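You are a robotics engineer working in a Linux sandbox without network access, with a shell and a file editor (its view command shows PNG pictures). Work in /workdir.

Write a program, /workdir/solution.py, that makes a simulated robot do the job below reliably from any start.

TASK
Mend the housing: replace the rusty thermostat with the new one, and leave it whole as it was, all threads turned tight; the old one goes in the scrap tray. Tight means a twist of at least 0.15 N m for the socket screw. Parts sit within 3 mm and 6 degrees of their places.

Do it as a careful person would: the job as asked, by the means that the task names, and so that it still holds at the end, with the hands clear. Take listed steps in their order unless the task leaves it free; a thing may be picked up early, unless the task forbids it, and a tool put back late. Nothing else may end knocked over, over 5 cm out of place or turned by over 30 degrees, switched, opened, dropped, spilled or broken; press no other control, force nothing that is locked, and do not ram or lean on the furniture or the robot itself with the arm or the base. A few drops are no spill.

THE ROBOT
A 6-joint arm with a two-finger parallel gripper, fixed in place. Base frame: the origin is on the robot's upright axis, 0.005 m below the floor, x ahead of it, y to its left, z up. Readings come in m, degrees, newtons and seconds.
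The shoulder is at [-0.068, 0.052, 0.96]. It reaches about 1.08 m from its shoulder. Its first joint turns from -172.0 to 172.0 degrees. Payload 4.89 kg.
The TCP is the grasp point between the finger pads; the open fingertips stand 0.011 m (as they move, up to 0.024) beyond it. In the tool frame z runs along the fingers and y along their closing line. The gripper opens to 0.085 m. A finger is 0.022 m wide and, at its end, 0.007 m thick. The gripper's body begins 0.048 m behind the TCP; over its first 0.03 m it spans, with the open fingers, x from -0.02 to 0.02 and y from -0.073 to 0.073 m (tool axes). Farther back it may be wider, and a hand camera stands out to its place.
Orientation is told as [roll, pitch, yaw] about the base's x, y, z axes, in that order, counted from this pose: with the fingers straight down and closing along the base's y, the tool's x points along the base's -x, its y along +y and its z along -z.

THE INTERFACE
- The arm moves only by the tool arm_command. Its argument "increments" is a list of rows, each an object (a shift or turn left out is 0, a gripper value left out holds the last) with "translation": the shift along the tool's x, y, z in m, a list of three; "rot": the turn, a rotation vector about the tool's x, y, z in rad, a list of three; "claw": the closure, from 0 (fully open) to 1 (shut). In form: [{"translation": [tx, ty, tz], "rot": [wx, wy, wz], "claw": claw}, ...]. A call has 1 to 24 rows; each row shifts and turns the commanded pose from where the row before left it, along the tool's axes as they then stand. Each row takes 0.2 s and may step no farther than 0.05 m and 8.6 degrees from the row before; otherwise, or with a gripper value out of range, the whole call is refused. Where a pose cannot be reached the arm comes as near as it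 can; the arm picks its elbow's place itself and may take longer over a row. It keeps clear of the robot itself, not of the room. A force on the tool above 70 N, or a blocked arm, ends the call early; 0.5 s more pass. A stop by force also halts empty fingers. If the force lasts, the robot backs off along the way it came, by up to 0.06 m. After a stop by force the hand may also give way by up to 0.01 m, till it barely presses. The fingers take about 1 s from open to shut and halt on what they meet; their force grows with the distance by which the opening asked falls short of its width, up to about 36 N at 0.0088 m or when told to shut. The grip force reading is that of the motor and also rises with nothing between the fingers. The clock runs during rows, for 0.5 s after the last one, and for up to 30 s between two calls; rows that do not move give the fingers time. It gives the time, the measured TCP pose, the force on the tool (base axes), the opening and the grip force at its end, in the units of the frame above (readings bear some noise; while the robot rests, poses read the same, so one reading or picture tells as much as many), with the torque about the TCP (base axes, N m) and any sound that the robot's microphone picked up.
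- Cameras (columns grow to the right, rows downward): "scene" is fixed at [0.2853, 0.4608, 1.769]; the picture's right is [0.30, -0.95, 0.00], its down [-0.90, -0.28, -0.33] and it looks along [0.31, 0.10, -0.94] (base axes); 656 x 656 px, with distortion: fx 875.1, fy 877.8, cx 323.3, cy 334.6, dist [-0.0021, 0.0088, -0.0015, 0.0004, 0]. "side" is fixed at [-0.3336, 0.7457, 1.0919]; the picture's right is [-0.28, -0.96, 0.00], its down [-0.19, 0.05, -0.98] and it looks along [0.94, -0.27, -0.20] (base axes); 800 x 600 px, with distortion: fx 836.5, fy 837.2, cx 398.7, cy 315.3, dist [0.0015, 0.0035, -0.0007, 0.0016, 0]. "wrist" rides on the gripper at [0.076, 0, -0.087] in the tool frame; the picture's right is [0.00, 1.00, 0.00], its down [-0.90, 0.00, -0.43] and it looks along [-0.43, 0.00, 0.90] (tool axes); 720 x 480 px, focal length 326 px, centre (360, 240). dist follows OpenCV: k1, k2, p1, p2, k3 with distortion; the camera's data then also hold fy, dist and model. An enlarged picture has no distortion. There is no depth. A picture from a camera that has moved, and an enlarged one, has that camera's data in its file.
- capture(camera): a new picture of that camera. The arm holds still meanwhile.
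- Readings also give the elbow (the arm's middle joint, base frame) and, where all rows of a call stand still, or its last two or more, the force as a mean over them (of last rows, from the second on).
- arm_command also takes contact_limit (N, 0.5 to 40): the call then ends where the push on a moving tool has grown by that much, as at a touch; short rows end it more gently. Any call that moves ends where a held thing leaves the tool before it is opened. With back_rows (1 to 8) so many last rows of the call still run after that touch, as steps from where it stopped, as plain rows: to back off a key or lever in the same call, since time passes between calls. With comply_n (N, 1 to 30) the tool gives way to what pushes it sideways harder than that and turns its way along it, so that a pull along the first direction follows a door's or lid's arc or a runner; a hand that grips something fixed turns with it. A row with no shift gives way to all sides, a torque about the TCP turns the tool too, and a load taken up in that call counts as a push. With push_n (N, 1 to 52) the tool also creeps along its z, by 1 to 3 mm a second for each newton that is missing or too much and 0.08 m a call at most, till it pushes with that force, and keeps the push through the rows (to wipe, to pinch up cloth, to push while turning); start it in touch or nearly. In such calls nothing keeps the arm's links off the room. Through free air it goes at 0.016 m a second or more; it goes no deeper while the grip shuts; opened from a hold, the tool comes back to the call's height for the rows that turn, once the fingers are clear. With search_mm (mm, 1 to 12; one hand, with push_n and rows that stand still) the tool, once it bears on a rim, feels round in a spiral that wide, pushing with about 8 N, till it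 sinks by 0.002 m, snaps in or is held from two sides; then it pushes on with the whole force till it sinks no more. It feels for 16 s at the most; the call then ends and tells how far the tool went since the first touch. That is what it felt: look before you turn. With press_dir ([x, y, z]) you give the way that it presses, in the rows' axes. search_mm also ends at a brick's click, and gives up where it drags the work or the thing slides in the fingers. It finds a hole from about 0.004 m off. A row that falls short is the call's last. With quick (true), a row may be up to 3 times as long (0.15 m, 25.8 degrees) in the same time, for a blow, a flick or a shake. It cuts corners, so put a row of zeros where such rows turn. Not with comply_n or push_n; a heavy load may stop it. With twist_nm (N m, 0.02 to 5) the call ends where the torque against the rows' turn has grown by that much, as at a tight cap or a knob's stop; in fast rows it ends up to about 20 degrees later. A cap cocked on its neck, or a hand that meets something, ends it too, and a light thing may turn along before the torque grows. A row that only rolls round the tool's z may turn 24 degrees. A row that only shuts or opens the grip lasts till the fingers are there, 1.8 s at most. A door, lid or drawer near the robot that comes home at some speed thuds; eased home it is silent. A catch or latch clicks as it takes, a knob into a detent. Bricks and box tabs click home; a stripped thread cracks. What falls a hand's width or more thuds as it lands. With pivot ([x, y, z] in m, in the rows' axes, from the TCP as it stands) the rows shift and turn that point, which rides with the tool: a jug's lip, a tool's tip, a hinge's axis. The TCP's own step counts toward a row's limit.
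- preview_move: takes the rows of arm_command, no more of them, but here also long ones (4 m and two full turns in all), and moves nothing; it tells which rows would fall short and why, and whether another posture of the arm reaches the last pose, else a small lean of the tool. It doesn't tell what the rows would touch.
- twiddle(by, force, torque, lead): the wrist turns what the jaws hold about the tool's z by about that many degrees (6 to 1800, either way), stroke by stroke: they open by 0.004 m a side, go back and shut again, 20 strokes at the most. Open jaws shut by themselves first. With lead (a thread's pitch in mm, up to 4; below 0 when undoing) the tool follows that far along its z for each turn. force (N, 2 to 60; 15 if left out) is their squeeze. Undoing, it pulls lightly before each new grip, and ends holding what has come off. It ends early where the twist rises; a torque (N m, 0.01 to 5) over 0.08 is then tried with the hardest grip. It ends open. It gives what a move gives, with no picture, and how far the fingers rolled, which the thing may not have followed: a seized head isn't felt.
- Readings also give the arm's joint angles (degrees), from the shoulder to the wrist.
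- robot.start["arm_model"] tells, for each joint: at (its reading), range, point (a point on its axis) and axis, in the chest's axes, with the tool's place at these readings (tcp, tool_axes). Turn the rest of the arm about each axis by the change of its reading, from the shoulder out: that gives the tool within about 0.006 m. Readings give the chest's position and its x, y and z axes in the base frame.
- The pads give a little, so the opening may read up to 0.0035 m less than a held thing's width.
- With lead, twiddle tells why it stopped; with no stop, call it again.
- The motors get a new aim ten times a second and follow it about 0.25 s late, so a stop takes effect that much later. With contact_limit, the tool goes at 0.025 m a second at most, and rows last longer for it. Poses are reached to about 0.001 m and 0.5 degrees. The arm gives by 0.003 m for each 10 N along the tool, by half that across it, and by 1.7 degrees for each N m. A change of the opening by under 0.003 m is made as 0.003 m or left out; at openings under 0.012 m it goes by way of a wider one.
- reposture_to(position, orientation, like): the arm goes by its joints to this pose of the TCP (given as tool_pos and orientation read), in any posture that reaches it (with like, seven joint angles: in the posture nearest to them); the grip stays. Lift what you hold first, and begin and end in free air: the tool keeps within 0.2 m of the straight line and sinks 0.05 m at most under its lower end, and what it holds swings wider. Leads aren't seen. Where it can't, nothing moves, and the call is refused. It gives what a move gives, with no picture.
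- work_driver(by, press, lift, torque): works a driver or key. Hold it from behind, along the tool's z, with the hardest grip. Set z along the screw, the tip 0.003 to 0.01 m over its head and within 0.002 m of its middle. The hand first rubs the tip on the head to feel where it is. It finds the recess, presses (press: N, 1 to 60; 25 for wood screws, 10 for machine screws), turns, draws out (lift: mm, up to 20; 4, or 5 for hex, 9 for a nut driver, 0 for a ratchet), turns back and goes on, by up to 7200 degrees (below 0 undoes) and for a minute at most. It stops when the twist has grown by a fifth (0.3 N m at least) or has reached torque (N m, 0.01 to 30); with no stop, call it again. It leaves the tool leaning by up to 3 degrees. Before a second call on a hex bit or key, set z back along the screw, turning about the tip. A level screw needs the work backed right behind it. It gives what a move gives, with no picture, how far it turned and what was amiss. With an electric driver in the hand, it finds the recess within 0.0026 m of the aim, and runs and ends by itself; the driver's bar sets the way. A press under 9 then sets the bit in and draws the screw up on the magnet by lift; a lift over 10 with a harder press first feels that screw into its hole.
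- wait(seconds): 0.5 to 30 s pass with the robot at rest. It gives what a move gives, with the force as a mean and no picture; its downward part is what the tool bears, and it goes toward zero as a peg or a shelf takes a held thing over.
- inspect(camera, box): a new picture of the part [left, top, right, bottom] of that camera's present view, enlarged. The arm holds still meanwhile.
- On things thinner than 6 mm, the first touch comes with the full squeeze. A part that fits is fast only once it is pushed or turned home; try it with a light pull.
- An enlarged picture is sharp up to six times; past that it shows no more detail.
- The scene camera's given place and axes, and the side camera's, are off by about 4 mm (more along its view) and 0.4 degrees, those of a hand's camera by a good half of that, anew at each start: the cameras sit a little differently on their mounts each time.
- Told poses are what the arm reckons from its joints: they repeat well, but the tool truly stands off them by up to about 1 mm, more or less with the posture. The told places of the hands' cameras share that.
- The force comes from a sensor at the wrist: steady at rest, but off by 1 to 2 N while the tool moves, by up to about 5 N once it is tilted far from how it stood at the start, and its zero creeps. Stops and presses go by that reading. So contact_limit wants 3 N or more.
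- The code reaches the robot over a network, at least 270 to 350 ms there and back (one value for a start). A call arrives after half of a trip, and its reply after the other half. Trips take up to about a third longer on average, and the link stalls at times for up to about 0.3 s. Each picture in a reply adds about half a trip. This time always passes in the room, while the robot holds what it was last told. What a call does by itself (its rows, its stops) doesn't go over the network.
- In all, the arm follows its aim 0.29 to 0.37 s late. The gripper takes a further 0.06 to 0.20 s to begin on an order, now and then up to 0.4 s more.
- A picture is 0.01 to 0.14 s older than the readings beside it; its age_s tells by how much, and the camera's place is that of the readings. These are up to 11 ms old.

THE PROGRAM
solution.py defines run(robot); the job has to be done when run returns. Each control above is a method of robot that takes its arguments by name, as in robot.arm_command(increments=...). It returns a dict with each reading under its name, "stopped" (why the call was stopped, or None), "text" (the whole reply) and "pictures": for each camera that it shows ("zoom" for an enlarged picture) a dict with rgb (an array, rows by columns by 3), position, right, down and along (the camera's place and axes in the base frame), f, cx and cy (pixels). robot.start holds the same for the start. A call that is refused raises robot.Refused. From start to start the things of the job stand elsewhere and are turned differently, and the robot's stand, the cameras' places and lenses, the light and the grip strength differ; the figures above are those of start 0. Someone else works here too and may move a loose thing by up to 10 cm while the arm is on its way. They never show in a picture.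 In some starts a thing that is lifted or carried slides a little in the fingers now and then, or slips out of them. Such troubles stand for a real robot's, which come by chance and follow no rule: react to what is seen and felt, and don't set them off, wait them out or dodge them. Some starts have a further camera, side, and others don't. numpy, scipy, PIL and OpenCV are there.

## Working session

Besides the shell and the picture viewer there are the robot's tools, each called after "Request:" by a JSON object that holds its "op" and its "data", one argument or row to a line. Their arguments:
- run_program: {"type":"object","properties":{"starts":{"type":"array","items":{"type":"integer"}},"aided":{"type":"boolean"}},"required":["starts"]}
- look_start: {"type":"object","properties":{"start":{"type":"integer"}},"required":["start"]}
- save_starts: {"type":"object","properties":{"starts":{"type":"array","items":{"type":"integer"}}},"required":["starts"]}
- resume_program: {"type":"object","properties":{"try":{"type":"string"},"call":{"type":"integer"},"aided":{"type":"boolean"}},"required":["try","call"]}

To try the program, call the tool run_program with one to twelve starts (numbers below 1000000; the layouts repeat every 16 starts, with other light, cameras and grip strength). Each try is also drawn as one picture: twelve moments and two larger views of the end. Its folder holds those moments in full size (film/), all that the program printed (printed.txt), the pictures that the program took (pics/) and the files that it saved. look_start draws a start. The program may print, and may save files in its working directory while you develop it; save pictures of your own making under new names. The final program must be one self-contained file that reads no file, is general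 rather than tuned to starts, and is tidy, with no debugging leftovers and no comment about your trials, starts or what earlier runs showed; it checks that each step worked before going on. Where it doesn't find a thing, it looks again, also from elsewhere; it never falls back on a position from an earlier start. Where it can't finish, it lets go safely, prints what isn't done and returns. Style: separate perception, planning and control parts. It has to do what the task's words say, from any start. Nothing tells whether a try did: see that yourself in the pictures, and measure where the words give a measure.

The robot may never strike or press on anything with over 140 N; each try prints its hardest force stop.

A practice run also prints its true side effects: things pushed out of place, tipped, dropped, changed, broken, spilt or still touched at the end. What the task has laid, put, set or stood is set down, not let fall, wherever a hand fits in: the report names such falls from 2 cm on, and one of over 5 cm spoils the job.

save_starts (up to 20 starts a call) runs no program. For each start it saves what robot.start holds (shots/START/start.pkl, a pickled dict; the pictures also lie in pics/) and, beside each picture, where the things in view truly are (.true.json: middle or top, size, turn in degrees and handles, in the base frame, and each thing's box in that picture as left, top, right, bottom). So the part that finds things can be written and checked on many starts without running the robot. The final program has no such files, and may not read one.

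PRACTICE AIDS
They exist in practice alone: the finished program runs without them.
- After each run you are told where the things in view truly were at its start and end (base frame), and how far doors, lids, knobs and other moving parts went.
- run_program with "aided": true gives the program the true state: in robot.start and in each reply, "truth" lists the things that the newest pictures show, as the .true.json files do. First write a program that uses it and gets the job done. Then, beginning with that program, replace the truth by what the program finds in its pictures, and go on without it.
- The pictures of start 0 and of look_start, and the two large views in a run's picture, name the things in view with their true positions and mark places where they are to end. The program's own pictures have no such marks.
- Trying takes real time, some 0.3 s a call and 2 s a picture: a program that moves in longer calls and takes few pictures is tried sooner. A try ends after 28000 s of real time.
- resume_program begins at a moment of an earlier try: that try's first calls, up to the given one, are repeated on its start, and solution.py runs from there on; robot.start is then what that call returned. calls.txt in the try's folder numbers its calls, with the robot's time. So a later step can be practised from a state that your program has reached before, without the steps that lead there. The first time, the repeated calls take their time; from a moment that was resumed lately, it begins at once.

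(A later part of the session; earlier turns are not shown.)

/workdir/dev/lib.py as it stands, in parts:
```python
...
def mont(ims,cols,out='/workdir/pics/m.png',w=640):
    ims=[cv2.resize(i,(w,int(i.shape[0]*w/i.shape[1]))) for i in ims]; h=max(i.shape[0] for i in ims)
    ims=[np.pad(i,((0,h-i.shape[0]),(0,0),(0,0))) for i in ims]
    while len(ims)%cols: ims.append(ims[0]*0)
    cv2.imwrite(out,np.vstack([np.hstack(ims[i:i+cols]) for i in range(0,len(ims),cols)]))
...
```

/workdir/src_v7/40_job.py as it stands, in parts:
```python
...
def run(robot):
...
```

```bash
cd /workdir && sed -n '471,$p' src/40_job.py
```

```text
            pose = self.raised(pose, 0) if pose else self.search(part, views, VIEW_SIDES[setbacks % 2])
            if not pose:
                setbacks += 3
                continue
            place = pose if part is OLD and self.is_scrapped(pose) else self.ready_place(part, pose)
            if place:
                return place
            self.hints = [pose]
            if self.pick_up(part, pose):
                self.stand_up()
            else:
                setbacks += 1
        raise Lost(f"the {part.name} could not be found and stood up")

    def place_of(self, part):
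        self.places[part.name] = self.places[part.name] or self.locate(part)
        return self.places[part.name]

    def let_go(self):
        """Open the fingers, after setting down whatever is still between them."""
        arm = self.arm
        arm.set_fingers(0)
        if arm.opening > 0.004:
            with contextlib.suppress(Dropped):
                arm.feel(-self.height(arm.aim) * UP, stride=0.003)
        self.carried = self.carried._replace(opening=min(max(self.carried.opening, arm.opening + 0.01), FULL_OPENING))
        self.release(None)

    def free_hand(self, trouble):
        """After a mishap, put down whatever the hand still holds."""
        if self.carried and not isinstance(trouble, Dropped) and self.arm.opening > 0.004:
            self.carried = self.carried._replace(width=self.arm.opening)
            with contextlib.suppress(Trouble):
                self.lift(0.02)
                self.stand_up()
        if self.carried:
            self.let_go()

    def persist(self, step):
        """Repeat a step till it tells that it has worked."""
        if not self.carried:
            self.rounds = self.rounds[:1] + [self.look_round()]
        failure = Trouble("it failed again and again")
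        for _ in range(5):
            try:
                if step():
                    return
            except Lost:
                raise
            except Trouble as trouble:
                note("TROUBLE", trouble)
                failure = trouble
                self.free_hand(trouble)
        raise failure


class Job(Handler):
    """The steps of the repair."""

    # ---- the key ----

    def turn_key(self):
        """Swing the key's handle round in its sleeve, away from the holes that take the screws."""
        place = self.at(*KEY_SLEEVE, STAND_TOP, 90)
        self.take(KEY)
        self.arm.move(place @ KEY.grip)
        self.release(place)
        return True

    def return_key(self, yaw=0.0):
        if not self.carried:
            self.take(KEY)
        self.put(self.at(*KEY_SLEEVE, STAND_TOP, yaw), SLEEVE_TOP - STAND_TOP)
        return True

    def key_over(self, side):
        """Hold the key over a screw; where it has slid askew in the fingers, grip it anew in its sleeve."""
        for last in (False, False, True):
            if not self.carried:
                self.take(KEY)
                self.lift(SLEEVE_TOP - STAND_TOP)
            places = leanings(self.at(side * SCREW_SPACING, 0, SCREW_SEAT + SCREW_LENGTH + 0.005, 90))
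            reached = (place for place in places if self.arm.can_reach(self.hand_for(place.shifted(0.01 * UP))))
            self.hover(next(reached, places[-1]))
            if last or (self.held.tilt < 3 and abs(self.held.position[0]) < 0.006):
                return
            self.return_key(90)

    def tighten(self, side):
        """Draw a screw up with the key, and prove the twist with the key still in the socket."""
        arm = self.arm
        self.key_over(side)
        arm.drive(by=360, press=10, lift=5, torque=0.5)
        key = arm.pose @ self.held
        seated = abs(self.height(key) - (SCREW_SEAT + SCREW_LENGTH - SOCKET_DEPTH)) < 0.002
        tight = seated and arm.wring(self.at(side * SCREW_SPACING, 0, 0), -30, 0.22)
        note("TIGHT", side, round(self.height(key) * 1000, 1), tight, arm.twist)
        if tight:
            arm.follow([Step(arm.aim @ Pose.spin(4))])
        self.lift(0.01)
        return tight

    def crack(self, side):
        """Start a screw that is too tight for the fingers."""
        self.key_over(side)
        self.arm.drive(by=-90, press=10, lift=5, torque=2)
        self.lift(0.01)
        return self.return_key(90)

    # ---- the screws ----

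    def straddle(self, middle, way):
        """Bring the open fingers down beside a screw head from just above it, ready for a stroke."""
        arm = self.arm
        arm.move(self.raised(middle @ Pose.spin(-way * SWING), self.height(arm.aim)), opening=SCREW.opening)
        if arm.feel((self.height(middle) - self.height(arm.aim)) * UP, stride=0.002):
            raise Trouble("the fingers met something at a screw")

    def strokes(self, middle, way, count, **options):
        turn, back = stroke_steps(middle, way, **options)
        if self.arm.follow(count * (turn + back)):
            raise Trouble("the hand was stopped while turning a screw")

    def unscrew(self, side):
        """Turn a screw out with the fingers; tells whether it has come free and is held."""
        arm = self.arm
        lift = self.screw_lift(side)
        middle = self.screw_place(side) @ SCREW.grip
        self.straddle(middle, 1)
        self.strokes(middle, 1, 2, squeeze=SCREW.width)
        self.strokes(middle, 1, int((THREAD_LENGTH - lift) / STROKE_LEAD) - 1)
        middle = middle.shifted(0.006 * UP)
        turn, back = stroke_steps(middle, 1, 0.0013)
        arm.move(turn[0].pose)
        for _ in range(14):
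            arm.follow(turn)
            if not arm.feel(0.004 * UP) and arm.holds(SCREW):
                arm.set_fingers(0)
                self.hold(SCREWS[side], self.screw_place(side, THREAD_LENGTH))
                return True
            arm.follow(turn[-1:] + back)
        return False

    def remove_screw(self, side):
        if not self.is_in_thread(side, self.place_of(SCREWS[side])):
            self.take(SCREWS[side])
        elif not self.unscrew(side):
            if self.screw_lift(side) < THREAD_PITCH:
                self.persist(lambda: self.crack(side))
            return False
        self.lift(0.014)
        self.put(self.at(*STAND_HOLES[side]), STAND_TOP - STAND_HOLES[side][2])
        return True

    def run_down(self, side, lift):
        """Turn a screw in with the fingers, from just above it; tells whether its head has come down."""
        middle = self.screw_place(side) @ SCREW.grip
        for _ in range(3):
            self.straddle(middle.shifted(0.001 * UP), -1)
            self.strokes(middle.shifted(0.001 * UP), -1, 4, pull=-0.001)
            self.strokes(middle, -1, int(lift / STROKE_LEAD))
            lift = self.screw_lift(side)
            if lift < 0.001:
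                return True
        return False

    def fit_screw(self, side):
        """Put a screw in and run it down; one that has stuck on its way down is first taken out again."""
        if not self.is_in_thread(side, self.place_of(SCREWS[side])):
            self.take(SCREWS[side])
        elif not self.unscrew(side):
            return self.run_down(side, self.screw_lift(side))
        self.lift(0.018)
        self.put(self.screw_place(side, THREAD_LENGTH), OUTLET_FLANGE)
        return self.run_down(side, THREAD_LENGTH)

    # ---- the outlet and the thermostats ----

    def remove_outlet(self):
        self.take(OUTLET)
        self.lift(0.024)
        place = free_place(self.terrain(OUTLET), points_of(FLANGE_EDGES), 0.035, self.housing.position)
        self.put(place, 0.008, snug=False)
        return True

    def scrap_old(self):
        if not self.is_scrapped(self.place_of(OLD)):
            self.take(OLD)
            self.lift(0.039)
            self.set_down(self.tray_floor(), TRAY_RIM)
            self.look_round()
            if not self.is_scrapped(self.places[OLD.name]):
                self.places[OLD.name] = None
        return self.places[OLD.name] is not None

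    def seat(self, part, height, depth):
        self.take(part)
        self.lift(0.01)
        place = facing(self.at(0, 0, height), (self.arm.pose @ self.held).yaw)
        self.put(place, depth)
        return self.sits(part, place)

    # ---- the whole ----

    def withdraw(self):
        if self.housing:
            self.go_to_look(self.at(0, -0.1, 0.26, 90))

    def plan(self):
        def again(step, *details):
            return lambda: self.persist(lambda: step(*details))

        return [
            ("find the housing", self.survey),
            ("turn the key aside", again(self.turn_key)),
            ("take the right screw out", again(self.remove_screw, 1)),
            ("take the left screw out", again(self.remove_screw, -1)),
            ("lift the outlet off", again(self.remove_outlet)),
            ("scrap the rusty thermostat", again(self.scrap_old)),
            ("seat the new thermostat", again(self.seat, NEW, THERMOSTAT_SEAT, 0.039)),
            ("put the outlet back", again(self.seat, OUTLET, OUTLET_SEAT, 0.024)),
            ("put the left screw in", again(self.fit_screw, -1)),
            ("put the right screw in", again(self.fit_screw, 1)),
            ("tighten the left screw", again(self.tighten, -1)),
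            ("tighten the right screw", again(self.tighten, 1)),
            ("put the key back", again(self.return_key)),
            ("take the hand away", self.withdraw),
        ]


def run(robot):
    job = Job(robot)
    steps = job.plan()
    for index, (_, step) in enumerate(steps):
        try:
            step()
        except (Trouble, robot.Refused) as trouble:
            print(f"Stopped: {trouble}.  Not done: {'; '.join(name for name, _ in steps[index:])}.")
            with contextlib.suppress(Trouble, robot.Refused):
                job.free_hand(trouble)
                job.withdraw()
            return
    print("Done.")
```

```bash
cd /workdir && ls runs/044_start132/pics | head -8; ls runs/044_start132/pics | wc -l; cat dev/mont.py | head -30; cat > dev/events.py <<'EOF'
import sys,glob,re
for d in sorted(glob.glob('runs/'+sys.argv[1])):
    L=[l.split() for l in open(d+'/calls.txt') if l.strip()]
    s=''.join({'capture':'C','inspect':'I','arm_command':'a','preview_move':'p','work_driver':'W'}.get(l[3],'?') for l in L)
    hits=[(m.start()+1,m.end()) for m in re.finditer(r'(p+a+I){5}',s)]
    print(d,len(s),'C',s.count('C'),'I',s.count('I'),'W',s.count('W'),hits)
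EOF
python3 dev/events.py '044_*'
```

```text
000_scene.json
000_scene.png
000_side.json
000_side.png
000_wrist.json
000_wrist.png
001_wrist.json
001_wrist.png
256
import sys,cv2,numpy as np
# mont.py out cols width files...
out,cols,w=sys.argv[1],int(sys.argv[2]),int(sys.argv[3])
ims=[]
for f in sys.argv[4:]:
    im=cv2.imread(f); im=cv2.resize(im,(w,int(im.shape[0]*w/im.shape[1])),interpolation=cv2.INTER_AREA if w<im.shape[1] else cv2.INTER_CUBIC)
    cv2.putText(im,'/'.join(f.replace('/pics','').split('/')[-2:]),(4,14),0,0.45,(0,255,255),1); ims.append(im)
h=max(i.shape[0] for i in ims)
ims=[np.pad(i,((0,h-i.shape[0]),(0,0),(0,0))) for i in ims]
while len(ims)%cols: ims.append(ims[0]*0)
cv2.imwrite(out,np.vstack([np.hstack(ims[i:i+cols]) for i in range(0,len(ims),cols)]))
runs/044_start130 434 C 39 I 39 W 2 []
runs/044_start131 436 C 39 I 39 W 2 []
runs/044_start132 669 C 54 I 71 W 2 [(99, 113), (143, 157), (187, 201), (232, 246), (276, 290)]
runs/044_start133 442 C 39 I 42 W 2 []
runs/044_start134 432 C 39 I 39 W 2 []
runs/044_start135 449 C 39 I 38 W 2 []
runs/044_start136 486 C 42 I 48 W 2 [(411, 425), (426, 441)]
runs/044_start137 433 C 39 I 41 W 2 []
runs/044_start138 536 C 42 I 70 W 2 [(297, 311), (312, 327), (328, 343), (344, 359)]
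runs/044_start139 455 C 39 I 45 W 3 []
runs/044_start140 480 C 42 I 45 W 2 [(371, 385)]
runs/044_start141 465 C 39 I 40 W 2 []
```

```bash
cd /workdir && cat > dev/evpics.py <<'EOF'
import sys,glob,re,os,subprocess
files=[]
for d in sorted(glob.glob('runs/'+sys.argv[1])):
    L=[l.split() for l in open(d+'/calls.txt') if l.strip()]
    s=''.join({'capture':'C','inspect':'I','arm_command':'a','preview_move':'p','work_driver':'W'}.get(l[3],'?') for l in L)
    pics=sorted(f for f in glob.glob(d+'/pics/*.png') if not os.path.basename(f).startswith('000'))
    idx=[i for i,c in enumerate(s) if c in 'CI']
    for m in re.finditer(r'(p+a+I){5}',s):
        k=[j for j,i in enumerate(idx) if m.start()<=i<m.end()]
        files.append(pics[k[2]])
print(files)
subprocess.run(['python3','dev/mont.py','pics/ev.png','4','320']+files)
EOF
python3 dev/evpics.py '044_*' | tail -1 | cut -c1-300
```

```text
['runs/044_start132/pics/135_zoom.png', 'runs/044_start132/pics/184_zoom.png', 'runs/044_start132/pics/231_zoom.png', 'runs/044_start132/pics/280_zoom.png', 'runs/044_start132/pics/327_zoom.png', 'runs/044_start136/pics/473_zoom.png', 'runs/044_start136/pics/490_zoom.png', 'runs/044_start138/pics/35
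```

View /workdir/pics/ev.png

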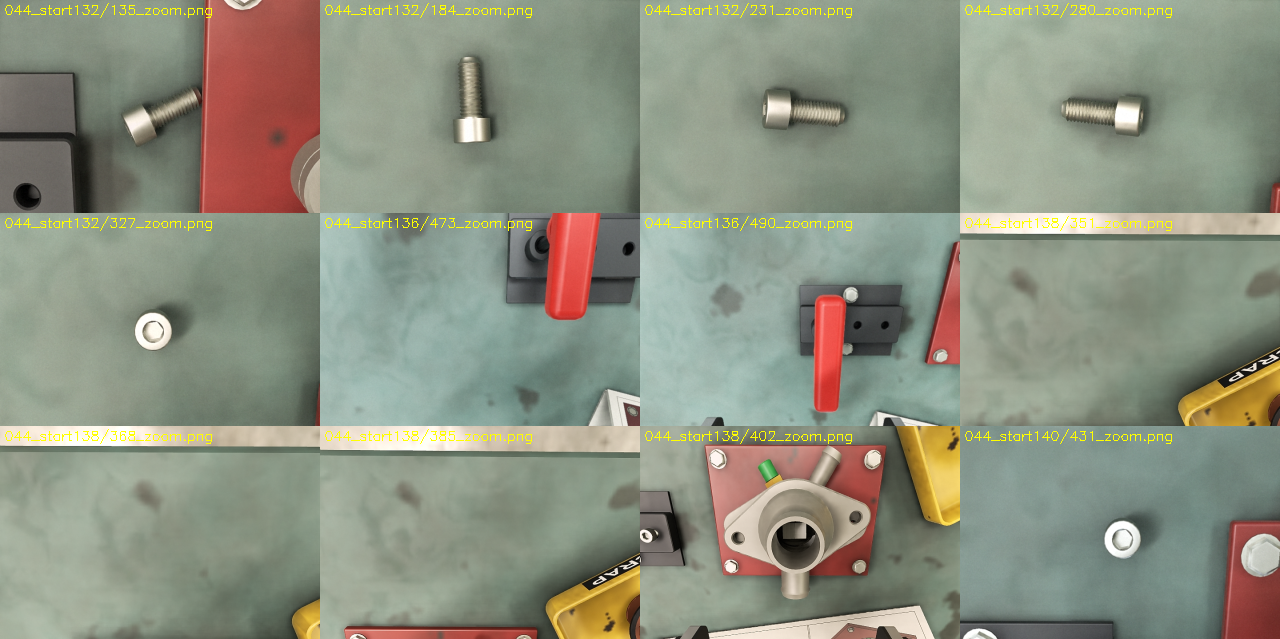

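Request:
{"op": "run_program", "data": {
  "starts": [142,143,1144,1145,2146,2147,3148,3149,4150,4151,5152,5153]
}}

```text
start 142: the program ran to its end; ended at 1129 s after 442 calls; force stops 0; side effects: none; picture: runs/045_start142/film.png
truly, at the start (base frame, m): new thermostat middle [0.347, 0.695, 0.773], turned -16.0 degrees; water outlet middle [0.435, 0.749, 0.838], turned -42.0 degrees; socket screw middle [0.399, 0.781, 0.809], turned -42.0 degrees; socket screw middle [0.47, 0.717, 0.809], turned -42.0 degrees; rusty thermostat middle [0.435, 0.749, 0.797], turned -42.0 degrees; scrap top [0.205, 0.824, 0.748], turned -45.0 degrees
truly, at the end (base frame, m): new thermostat middle [0.435, 0.749, 0.797], turned -41.0 degrees; water outlet middle [0.434, 0.749, 0.838], turned -42.0 degrees; socket screw middle [0.399, 0.781, 0.809], turned -103.0 degrees; socket screw middle [0.47, 0.717, 0.809], turned -101.0 degrees; rusty thermostat middle [0.204, 0.818, 0.777], turned -13.0 degrees; scrap top [0.205, 0.824, 0.748], turned -45.0 degrees; hex key middle [0.61, 0.614, 0.818], turned -42.0 degrees; scrap tray middle [0.205, 0.824, 0.762], turned -45.0 degrees; leaflet middle [0.654, 0.91, 0.877], turned -45.0 degrees
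Done.

start 143: the program ran to its end; ended at 1094 s after 438 calls; force stops 0; side effects: none; picture: runs/045_start143/film.png
truly, at the start (base frame, m): new thermostat middle [0.506, 0.451, 0.76], turned -140.0 degrees; water outlet middle [0.478, 0.663, 0.826], turned -47.0 degrees; socket screw middle [0.445, 0.698, 0.797], turned -47.0 degrees; socket screw middle [0.511, 0.628, 0.797], turned -47.0 degrees; rusty thermostat middle [0.478, 0.663, 0.785], turned -47.0 degrees; scrap top [0.267, 0.753, 0.736], turned -77.0 degrees; hex key middle [0.639, 0.515, 0.805], turned -47.0 degrees
truly, at the end (base frame, m): new thermostat middle [0.477, 0.663, 0.785], turned 133.0 degrees; water outlet middle [0.478, 0.663, 0.826], turned -47.0 degrees; socket screw middle [0.445, 0.698, 0.797], turned -72.0 degrees; socket screw middle [0.511, 0.628, 0.797], turned -80.0 degrees; rusty thermostat middle [0.261, 0.746, 0.764], turned -19.0 degrees; scrap top [0.267, 0.753, 0.736], turned -77.0 degrees; hex key middle [0.638, 0.514, 0.805], turned -47.0 degrees; scrap tray middle [0.267, 0.753, 0.749], turned -77.0 degrees; leaflet middle [0.699, 0.837, 0.865], turned -67.0 degrees
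Done.

start 1144: the program ran to its end; ended at 1186 s after 479 calls; force stops 0; side effects: none; picture: runs/045_start1144/film.png
truly, at the start (base frame, m): new thermostat middle [0.381, 0.559, 0.761], turned -85.0 degrees; water outlet middle [0.48, 0.621, 0.827], turned -47.0 degrees; socket screw middle [0.448, 0.657, 0.798], turned -47.0 degrees; socket screw middle [0.512, 0.586, 0.798], turned -47.0 degrees; rusty thermostat middle [0.48, 0.621, 0.785], turned -47.0 degrees; scrap top [0.306, 0.765, 0.737], turned -41.0 degrees; hex key middle [0.639, 0.47, 0.806], turned -47.0 degrees
truly, at the end (base frame, m): new thermostat middle [0.48, 0.621, 0.785], turned -43.0 degrees; water outlet middle [0.48, 0.622, 0.827], turned -48.0 degrees; socket screw middle [0.448, 0.657, 0.798], turned -73.0 degrees; socket screw middle [0.512, 0.586, 0.798], turned -63.0 degrees; rusty thermostat middle [0.304, 0.759, 0.765], turned -21.0 degrees; scrap top [0.306, 0.765, 0.737], turned -41.0 degrees; hex key middle [0.639, 0.47, 0.806], turned -49.0 degrees; scrap tray middle [0.306, 0.765, 0.75], turned -41.0 degrees; leaflet middle [0.66, 0.844, 0.865], turned -62.0 degrees
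Done.

start 1145: the program ran to its end; ended at 1298 s after 535 calls; force stops 0; side effects: none; picture: runs/045_start1145/film.png
truly, at the start (base frame, m): new thermostat middle [0.474, 0.558, 0.769], turned -17.0 degrees; water outlet middle [0.469, 0.698, 0.834], turned -43.0 degrees; socket screw middle [0.434, 0.731, 0.805], turned -43.0 degrees; socket screw middle [0.504, 0.666, 0.805], turned -43.0 degrees; rusty thermostat middle [0.469, 0.698, 0.793], turned -43.0 degrees; scrap top [0.353, 0.83, 0.744], turned -31.0 degrees; hex key middle [0.64, 0.561, 0.813], turned -43.0 degrees
truly, at the end (base frame, m): new thermostat middle [0.468, 0.699, 0.793], turned -41.0 degrees; water outlet middle [0.469, 0.698, 0.834], turned 137.0 degrees; socket screw middle [0.434, 0.731, 0.805], turned -89.0 degrees; socket screw middle [0.504, 0.666, 0.805], turned -71.0 degrees; rusty thermostat middle [0.348, 0.824, 0.773], turned -23.0 degrees; scrap top [0.353, 0.83, 0.744], turned -31.0 degrees; hex key middle [0.642, 0.56, 0.813], turned -43.0 degrees; scrap tray middle [0.353, 0.83, 0.758], turned -31.0 degrees; leaflet middle [0.676, 0.809, 0.873], turned -38.0 degrees
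Done.

start 2146: the program ran to its end; ended at 1115 s after 454 calls; force stops 0; side effects: none; picture: runs/045_start2146/film.png
truly, at the start (base frame, m): new thermostat middle [0.395, 0.596, 0.76], turned 148.0 degrees; water outlet middle [0.476, 0.677, 0.826], turned -40.0 degrees; socket screw middle [0.439, 0.708, 0.797], turned -40.0 degrees; socket screw middle [0.513, 0.646, 0.797], turned -40.0 degrees; scrap top [0.287, 0.831, 0.736], turned -26.0 degrees
truly, at the end (base frame, m): new thermostat middle [0.476, 0.677, 0.784], turned 141.0 degrees; water outlet middle [0.476, 0.677, 0.826], turned -40.0 degrees; socket screw middle [0.439, 0.708, 0.797], turned -82.0 degrees; socket screw middle [0.513, 0.646, 0.797], turned -80.0 degrees; rusty thermostat middle [0.281, 0.825, 0.764], turned -18.0 degrees; scrap top [0.287, 0.831, 0.736], turned -26.0 degrees; hex key middle [0.654, 0.548, 0.805], turned -40.0 degrees; scrap tray middle [0.287, 0.831, 0.749], turned -26.0 degrees; leaflet middle [0.622, 0.901, 0.865], turned -50.0 degrees
Done.

start 2147: the program ran to its end; ended at 1150 s after 440 calls; force stops 0; side effects: none; picture: runs/045_start2147/film.png
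truly, at the start (base frame, m): new thermostat middle [0.545, 0.538, 0.77], turned -20.0 degrees; water outlet middle [0.561, 0.647, 0.835], turned -46.0 degrees; socket screw middle [0.528, 0.681, 0.806], turned -46.0 degrees; socket screw middle [0.594, 0.612, 0.806], turned -46.0 degrees; rusty thermostat middle [0.561, 0.647, 0.794], turned -46.0 degrees; scrap top [0.387, 0.727, 0.745], turned -24.0 degrees; scrap tray middle [0.387, 0.727, 0.759], turned -24.0 degrees
truly, at the end (base frame, m): new thermostat middle [0.561, 0.648, 0.794], turned -47.0 degrees; water outlet middle [0.561, 0.647, 0.835], turned -47.0 degrees; socket screw middle [0.528, 0.681, 0.806], turned -104.0 degrees; socket screw middle [0.594, 0.612, 0.806], turned -69.0 degrees; rusty thermostat middle [0.38, 0.722, 0.774], turned -28.0 degrees; scrap top [0.387, 0.727, 0.745], turned -24.0 degrees; hex key middle [0.724, 0.5, 0.814], turned -46.0 degrees; scrap tray middle [0.387, 0.727, 0.759], turned -24.0 degrees; leaflet middle [0.65, 0.892, 0.874], turned -63.0 degrees
Done.

start 3148: the program ran to its end; ended at 1115 s after 450 calls; force stops 0; side effects: none; picture: runs/045_start3148/film.png
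truly, at the start (base frame, m): new thermostat middle [0.665, 0.354, 0.764], turned -18.0 degrees; water outlet middle [0.644, 0.588, 0.829], turned -52.0 degrees; socket screw middle [0.614, 0.626, 0.8], turned -52.0 degrees; socket screw middle [0.673, 0.55, 0.8], turned -52.0 degrees; rusty thermostat middle [0.644, 0.588, 0.788], turned -52.0 degrees; scrap top [0.458, 0.656, 0.739], turned -71.0 degrees; hex key middle [0.791, 0.425, 0.808], turned -52.0 degrees
truly, at the end (base frame, m): new thermostat middle [0.643, 0.589, 0.788], turned -52.0 degrees; water outlet middle [0.644, 0.588, 0.829], turned -52.0 degrees; socket screw middle [0.614, 0.626, 0.8], turned -10.0 degrees; socket screw middle [0.673, 0.55, 0.8], turned -87.0 degrees; rusty thermostat middle [0.453, 0.651, 0.768], turned -36.0 degrees; scrap top [0.458, 0.656, 0.739], turned -71.0 degrees; hex key middle [0.79, 0.425, 0.809], turned -52.0 degrees; scrap tray middle [0.458, 0.656, 0.753], turned -71.0 degrees; leaflet middle [0.769, 0.84, 0.868], turned -69.0 degrees
Done.

start 3149: the program ran to its end; ended at 1214 s after 466 calls; force stops 0; side effects: none; picture: runs/045_start3149/film.png
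truly, at the start (base frame, m): new thermostat middle [0.4, 0.702, 0.763], turned 145.0 degrees; water outlet middle [0.443, 0.791, 0.829], turned -43.0 degrees; socket screw middle [0.408, 0.824, 0.8], turned -43.0 degrees; socket screw middle [0.478, 0.758, 0.8], turned -43.0 degrees; rusty thermostat middle [0.443, 0.791, 0.787], turned -43.0 degrees; scrap top [0.234, 0.889, 0.739], turned -73.0 degrees; hex key middle [0.613, 0.652, 0.808], turned -43.0 degrees
truly, at the end (base frame, m): new thermostat middle [0.442, 0.79, 0.787], turned 136.0 degrees; water outlet middle [0.443, 0.791, 0.829], turned -43.0 degrees; socket screw middle [0.408, 0.824, 0.8], turned -77.0 degrees; socket screw middle [0.478, 0.758, 0.8], turned -79.0 degrees; rusty thermostat middle [0.229, 0.88, 0.767], turned -15.0 degrees; scrap top [0.234, 0.889, 0.739], turned -73.0 degrees; hex key middle [0.613, 0.65, 0.808], turned -43.0 degrees; scrap tray middle [0.234, 0.889, 0.752], turned -73.0 degrees; leaflet middle [0.56, 1.077, 0.867], turned -27.0 degrees
Done.

start 4150: the program ran to its end; ended at 1070 s after 445 calls; force stops 0; side effects: none; picture: runs/045_start4150/film.png
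truly, at the start (base frame, m): new thermostat middle [0.449, 0.563, 0.773], turned 110.0 degrees; water outlet middle [0.424, 0.729, 0.839], turned -42.0 degrees; socket screw middle [0.388, 0.761, 0.81], turned -42.0 degrees; socket screw middle [0.46, 0.697, 0.81], turned -42.0 degrees; rusty thermostat middle [0.424, 0.729, 0.797], turned -42.0 degrees; scrap top [0.263, 0.885, 0.749], turned -57.0 degrees
truly, at the end (base frame, m): new thermostat middle [0.425, 0.728, 0.797], turned 138.0 degrees; water outlet middle [0.424, 0.728, 0.839], turned -42.0 degrees; socket screw middle [0.388, 0.761, 0.81], turned -91.0 degrees; socket screw middle [0.46, 0.697, 0.81], turned -102.0 degrees; rusty thermostat middle [0.261, 0.879, 0.777], turned -16.0 degrees; scrap top [0.263, 0.885, 0.749], turned -57.0 degrees; hex key middle [0.598, 0.592, 0.818], turned -42.0 degrees; scrap tray middle [0.263, 0.885, 0.762], turned -57.0 degrees; leaflet middle [0.584, 0.987, 0.877], turned -59.0 degrees
Done.

start 4151: the program ran to its end; ended at 1114 s after 452 calls; force stops 0; side effects: none; picture: runs/045_start4151/film.png
truly, at the start (base frame, m): new thermostat middle [0.365, 0.74, 0.767], turned 125.0 degrees; water outlet middle [0.512, 0.673, 0.832], turned -49.0 degrees; socket screw middle [0.48, 0.709, 0.803], turned -49.0 degrees; socket screw middle [0.543, 0.637, 0.803], turned -49.0 degrees; scrap top [0.414, 0.9, 0.742], turned -34.0 degrees
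truly, at the end (base frame, m): new thermostat middle [0.512, 0.673, 0.791], turned 131.0 degrees; water outlet middle [0.512, 0.673, 0.832], turned -49.0 degrees; socket screw middle [0.48, 0.709, 0.803], turned -81.0 degrees; socket screw middle [0.543, 0.637, 0.803], turned -79.0 degrees; rusty thermostat middle [0.413, 0.903, 0.771], turned 69.0 degrees; scrap top [0.414, 0.9, 0.742], turned -34.0 degrees; hex key middle [0.665, 0.516, 0.811], turned -49.0 degrees; leaflet middle [0.723, 0.74, 0.871], turned -38.0 degrees; scrap tray middle [0.414, 0.9, 0.756], turned -34.0 degrees
Done.

start 5152: the program ran to its end; ended at 1086 s after 435 calls; force stops 0; side effects: none; picture: runs/045_start5152/film.png
truly, at the start (base frame, m): new thermostat middle [0.675, 0.446, 0.759], turned -41.0 degrees; water outlet middle [0.66, 0.583, 0.824], turned -52.0 degrees; socket screw middle [0.631, 0.62, 0.795], turned -52.0 degrees; socket screw middle [0.69, 0.545, 0.795], turned -52.0 degrees; rusty thermostat middle [0.66, 0.583, 0.783], turned -52.0 degrees; scrap top [0.498, 0.706, 0.734], turned -34.0 degrees
truly, at the end (base frame, m): new thermostat middle [0.66, 0.583, 0.783], turned -52.0 degrees; water outlet middle [0.66, 0.583, 0.824], turned -52.0 degrees; socket screw middle [0.631, 0.62, 0.795], turned -101.0 degrees; socket screw middle [0.69, 0.545, 0.795], turned -109.0 degrees; rusty thermostat middle [0.492, 0.701, 0.763], turned -35.0 degrees; scrap top [0.498, 0.706, 0.734], turned -34.0 degrees; hex key middle [0.807, 0.419, 0.803], turned -52.0 degrees; scrap tray middle [0.498, 0.706, 0.748], turned -34.0 degrees; leaflet middle [0.86, 0.737, 0.863], turned -58.0 degrees
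Done.

start 5153: the program ran to its end; ended at 1317 s after 648 calls; force stops 0; side effects: none; picture: runs/045_start5153/film.png
truly, at the start (base frame, m): new thermostat middle [0.528, 0.585, 0.768], turned 42.0 degrees; water outlet middle [0.669, 0.618, 0.833], turned -52.0 degrees; socket screw middle [0.639, 0.656, 0.804], turned -52.0 degrees; socket screw middle [0.698, 0.58, 0.804], turned -52.0 degrees; rusty thermostat middle [0.669, 0.618, 0.792], turned -52.0 degrees; scrap top [0.479, 0.72, 0.743], turned -69.0 degrees
truly, at the end (base frame, m): new thermostat middle [0.669, 0.618, 0.792], turned 128.0 degrees; water outlet middle [0.669, 0.618, 0.833], turned -52.0 degrees; socket screw middle [0.639, 0.656, 0.804], turned -84.0 degrees; socket screw middle [0.698, 0.58, 0.804], turned -108.0 degrees; rusty thermostat middle [0.474, 0.714, 0.772], turned -34.0 degrees; scrap top [0.479, 0.72, 0.743], turned -69.0 degrees; hex key middle [0.817, 0.453, 0.812], turned -52.0 degrees; scrap tray middle [0.479, 0.72, 0.757], turned -69.0 degrees; leaflet middle [0.813, 0.837, 0.872], turned -65.0 degrees
Done.
```

```bash
cd /workdir; python3 dev/events.py '045_*'; python3 dev/evpics.py '045_*' >/dev/null; ls runs/045_start1145/film
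```

```text
runs/045_start1144 479 C 39 I 54 W 3 []
runs/045_start1145 535 C 48 I 48 W 2 [(293, 307)]
runs/045_start142 442 C 39 I 43 W 2 []
runs/045_start143 438 C 39 I 39 W 2 []
runs/045_start2146 454 C 42 I 40 W 2 []
runs/045_start2147 440 C 39 I 41 W 2 []
runs/045_start3148 450 C 42 I 41 W 2 []
runs/045_start3149 466 C 39 I 41 W 2 []
runs/045_start4150 445 C 39 I 43 W 2 []
runs/045_start4151 452 C 39 I 40 W 2 []
runs/045_start5152 435 C 39 I 39 W 2 []
runs/045_start5153 648 C 42 I 61 W 2 [(206, 290), (291, 352), (353, 369)]
00_0s.png
01_32s.png
02_84s.png
03_126s.png
04_195s.png
05_282s.png
06_452s.png
07_629s.png
08_780s.png
09_912s.png
10_1136s.png
11_1298s.png
```

View /workdir/pics/ev.png

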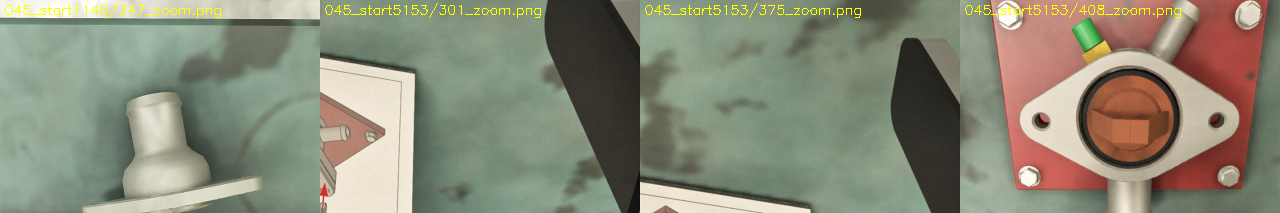

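```bash
cd /workdir && ls runs/045_start1145/pics/*zoom.png | xargs -n1 basename | tr '\n' ' '
```

```text
009_zoom.png 012_zoom.png 016_zoom.png 020_zoom.png 047_zoom.png 116_zoom.png 118_zoom.png 175_zoom.png 177_zoom.png 197_zoom.png 204_zoom.png 206_zoom.png 226_zoom.png 234_zoom.png 235_zoom.png 237_zoom.png 239_zoom.png 277_zoom.png 283_zoom.png 290_zoom.png 292_zoom.png 301_zoom.png 317_zoom.png 340_zoom.png 343_zoom.png 347_zoom.png 350_zoom.png 353_zoom.png 387_zoom.png 393_zoom.png 416_zoom.png 422_zoom.png 428_zoom.png 430_zoom.png 437_zoom.png 450_zoom.png 456_zoom.png 458_zoom.png 502_zoom.png 508_zoom.png 510_zoom.png 552_zoom.png 561_zoom.png 564_zoom.png 572_zoom.png 575_zoom.png 583_zoom.png 585_zoom.png # Notes (dev only)
```

```bash
cd /workdir && P=runs/045_start1145/pics; python3 dev/mont.py pics/ev.png 3 500 $P/009_zoom.png $P/012_zoom.png $P/020_zoom.png $P/197_zoom.png $P/437_zoom.png $P/422_zoom.png
```

```text
(no output)
```

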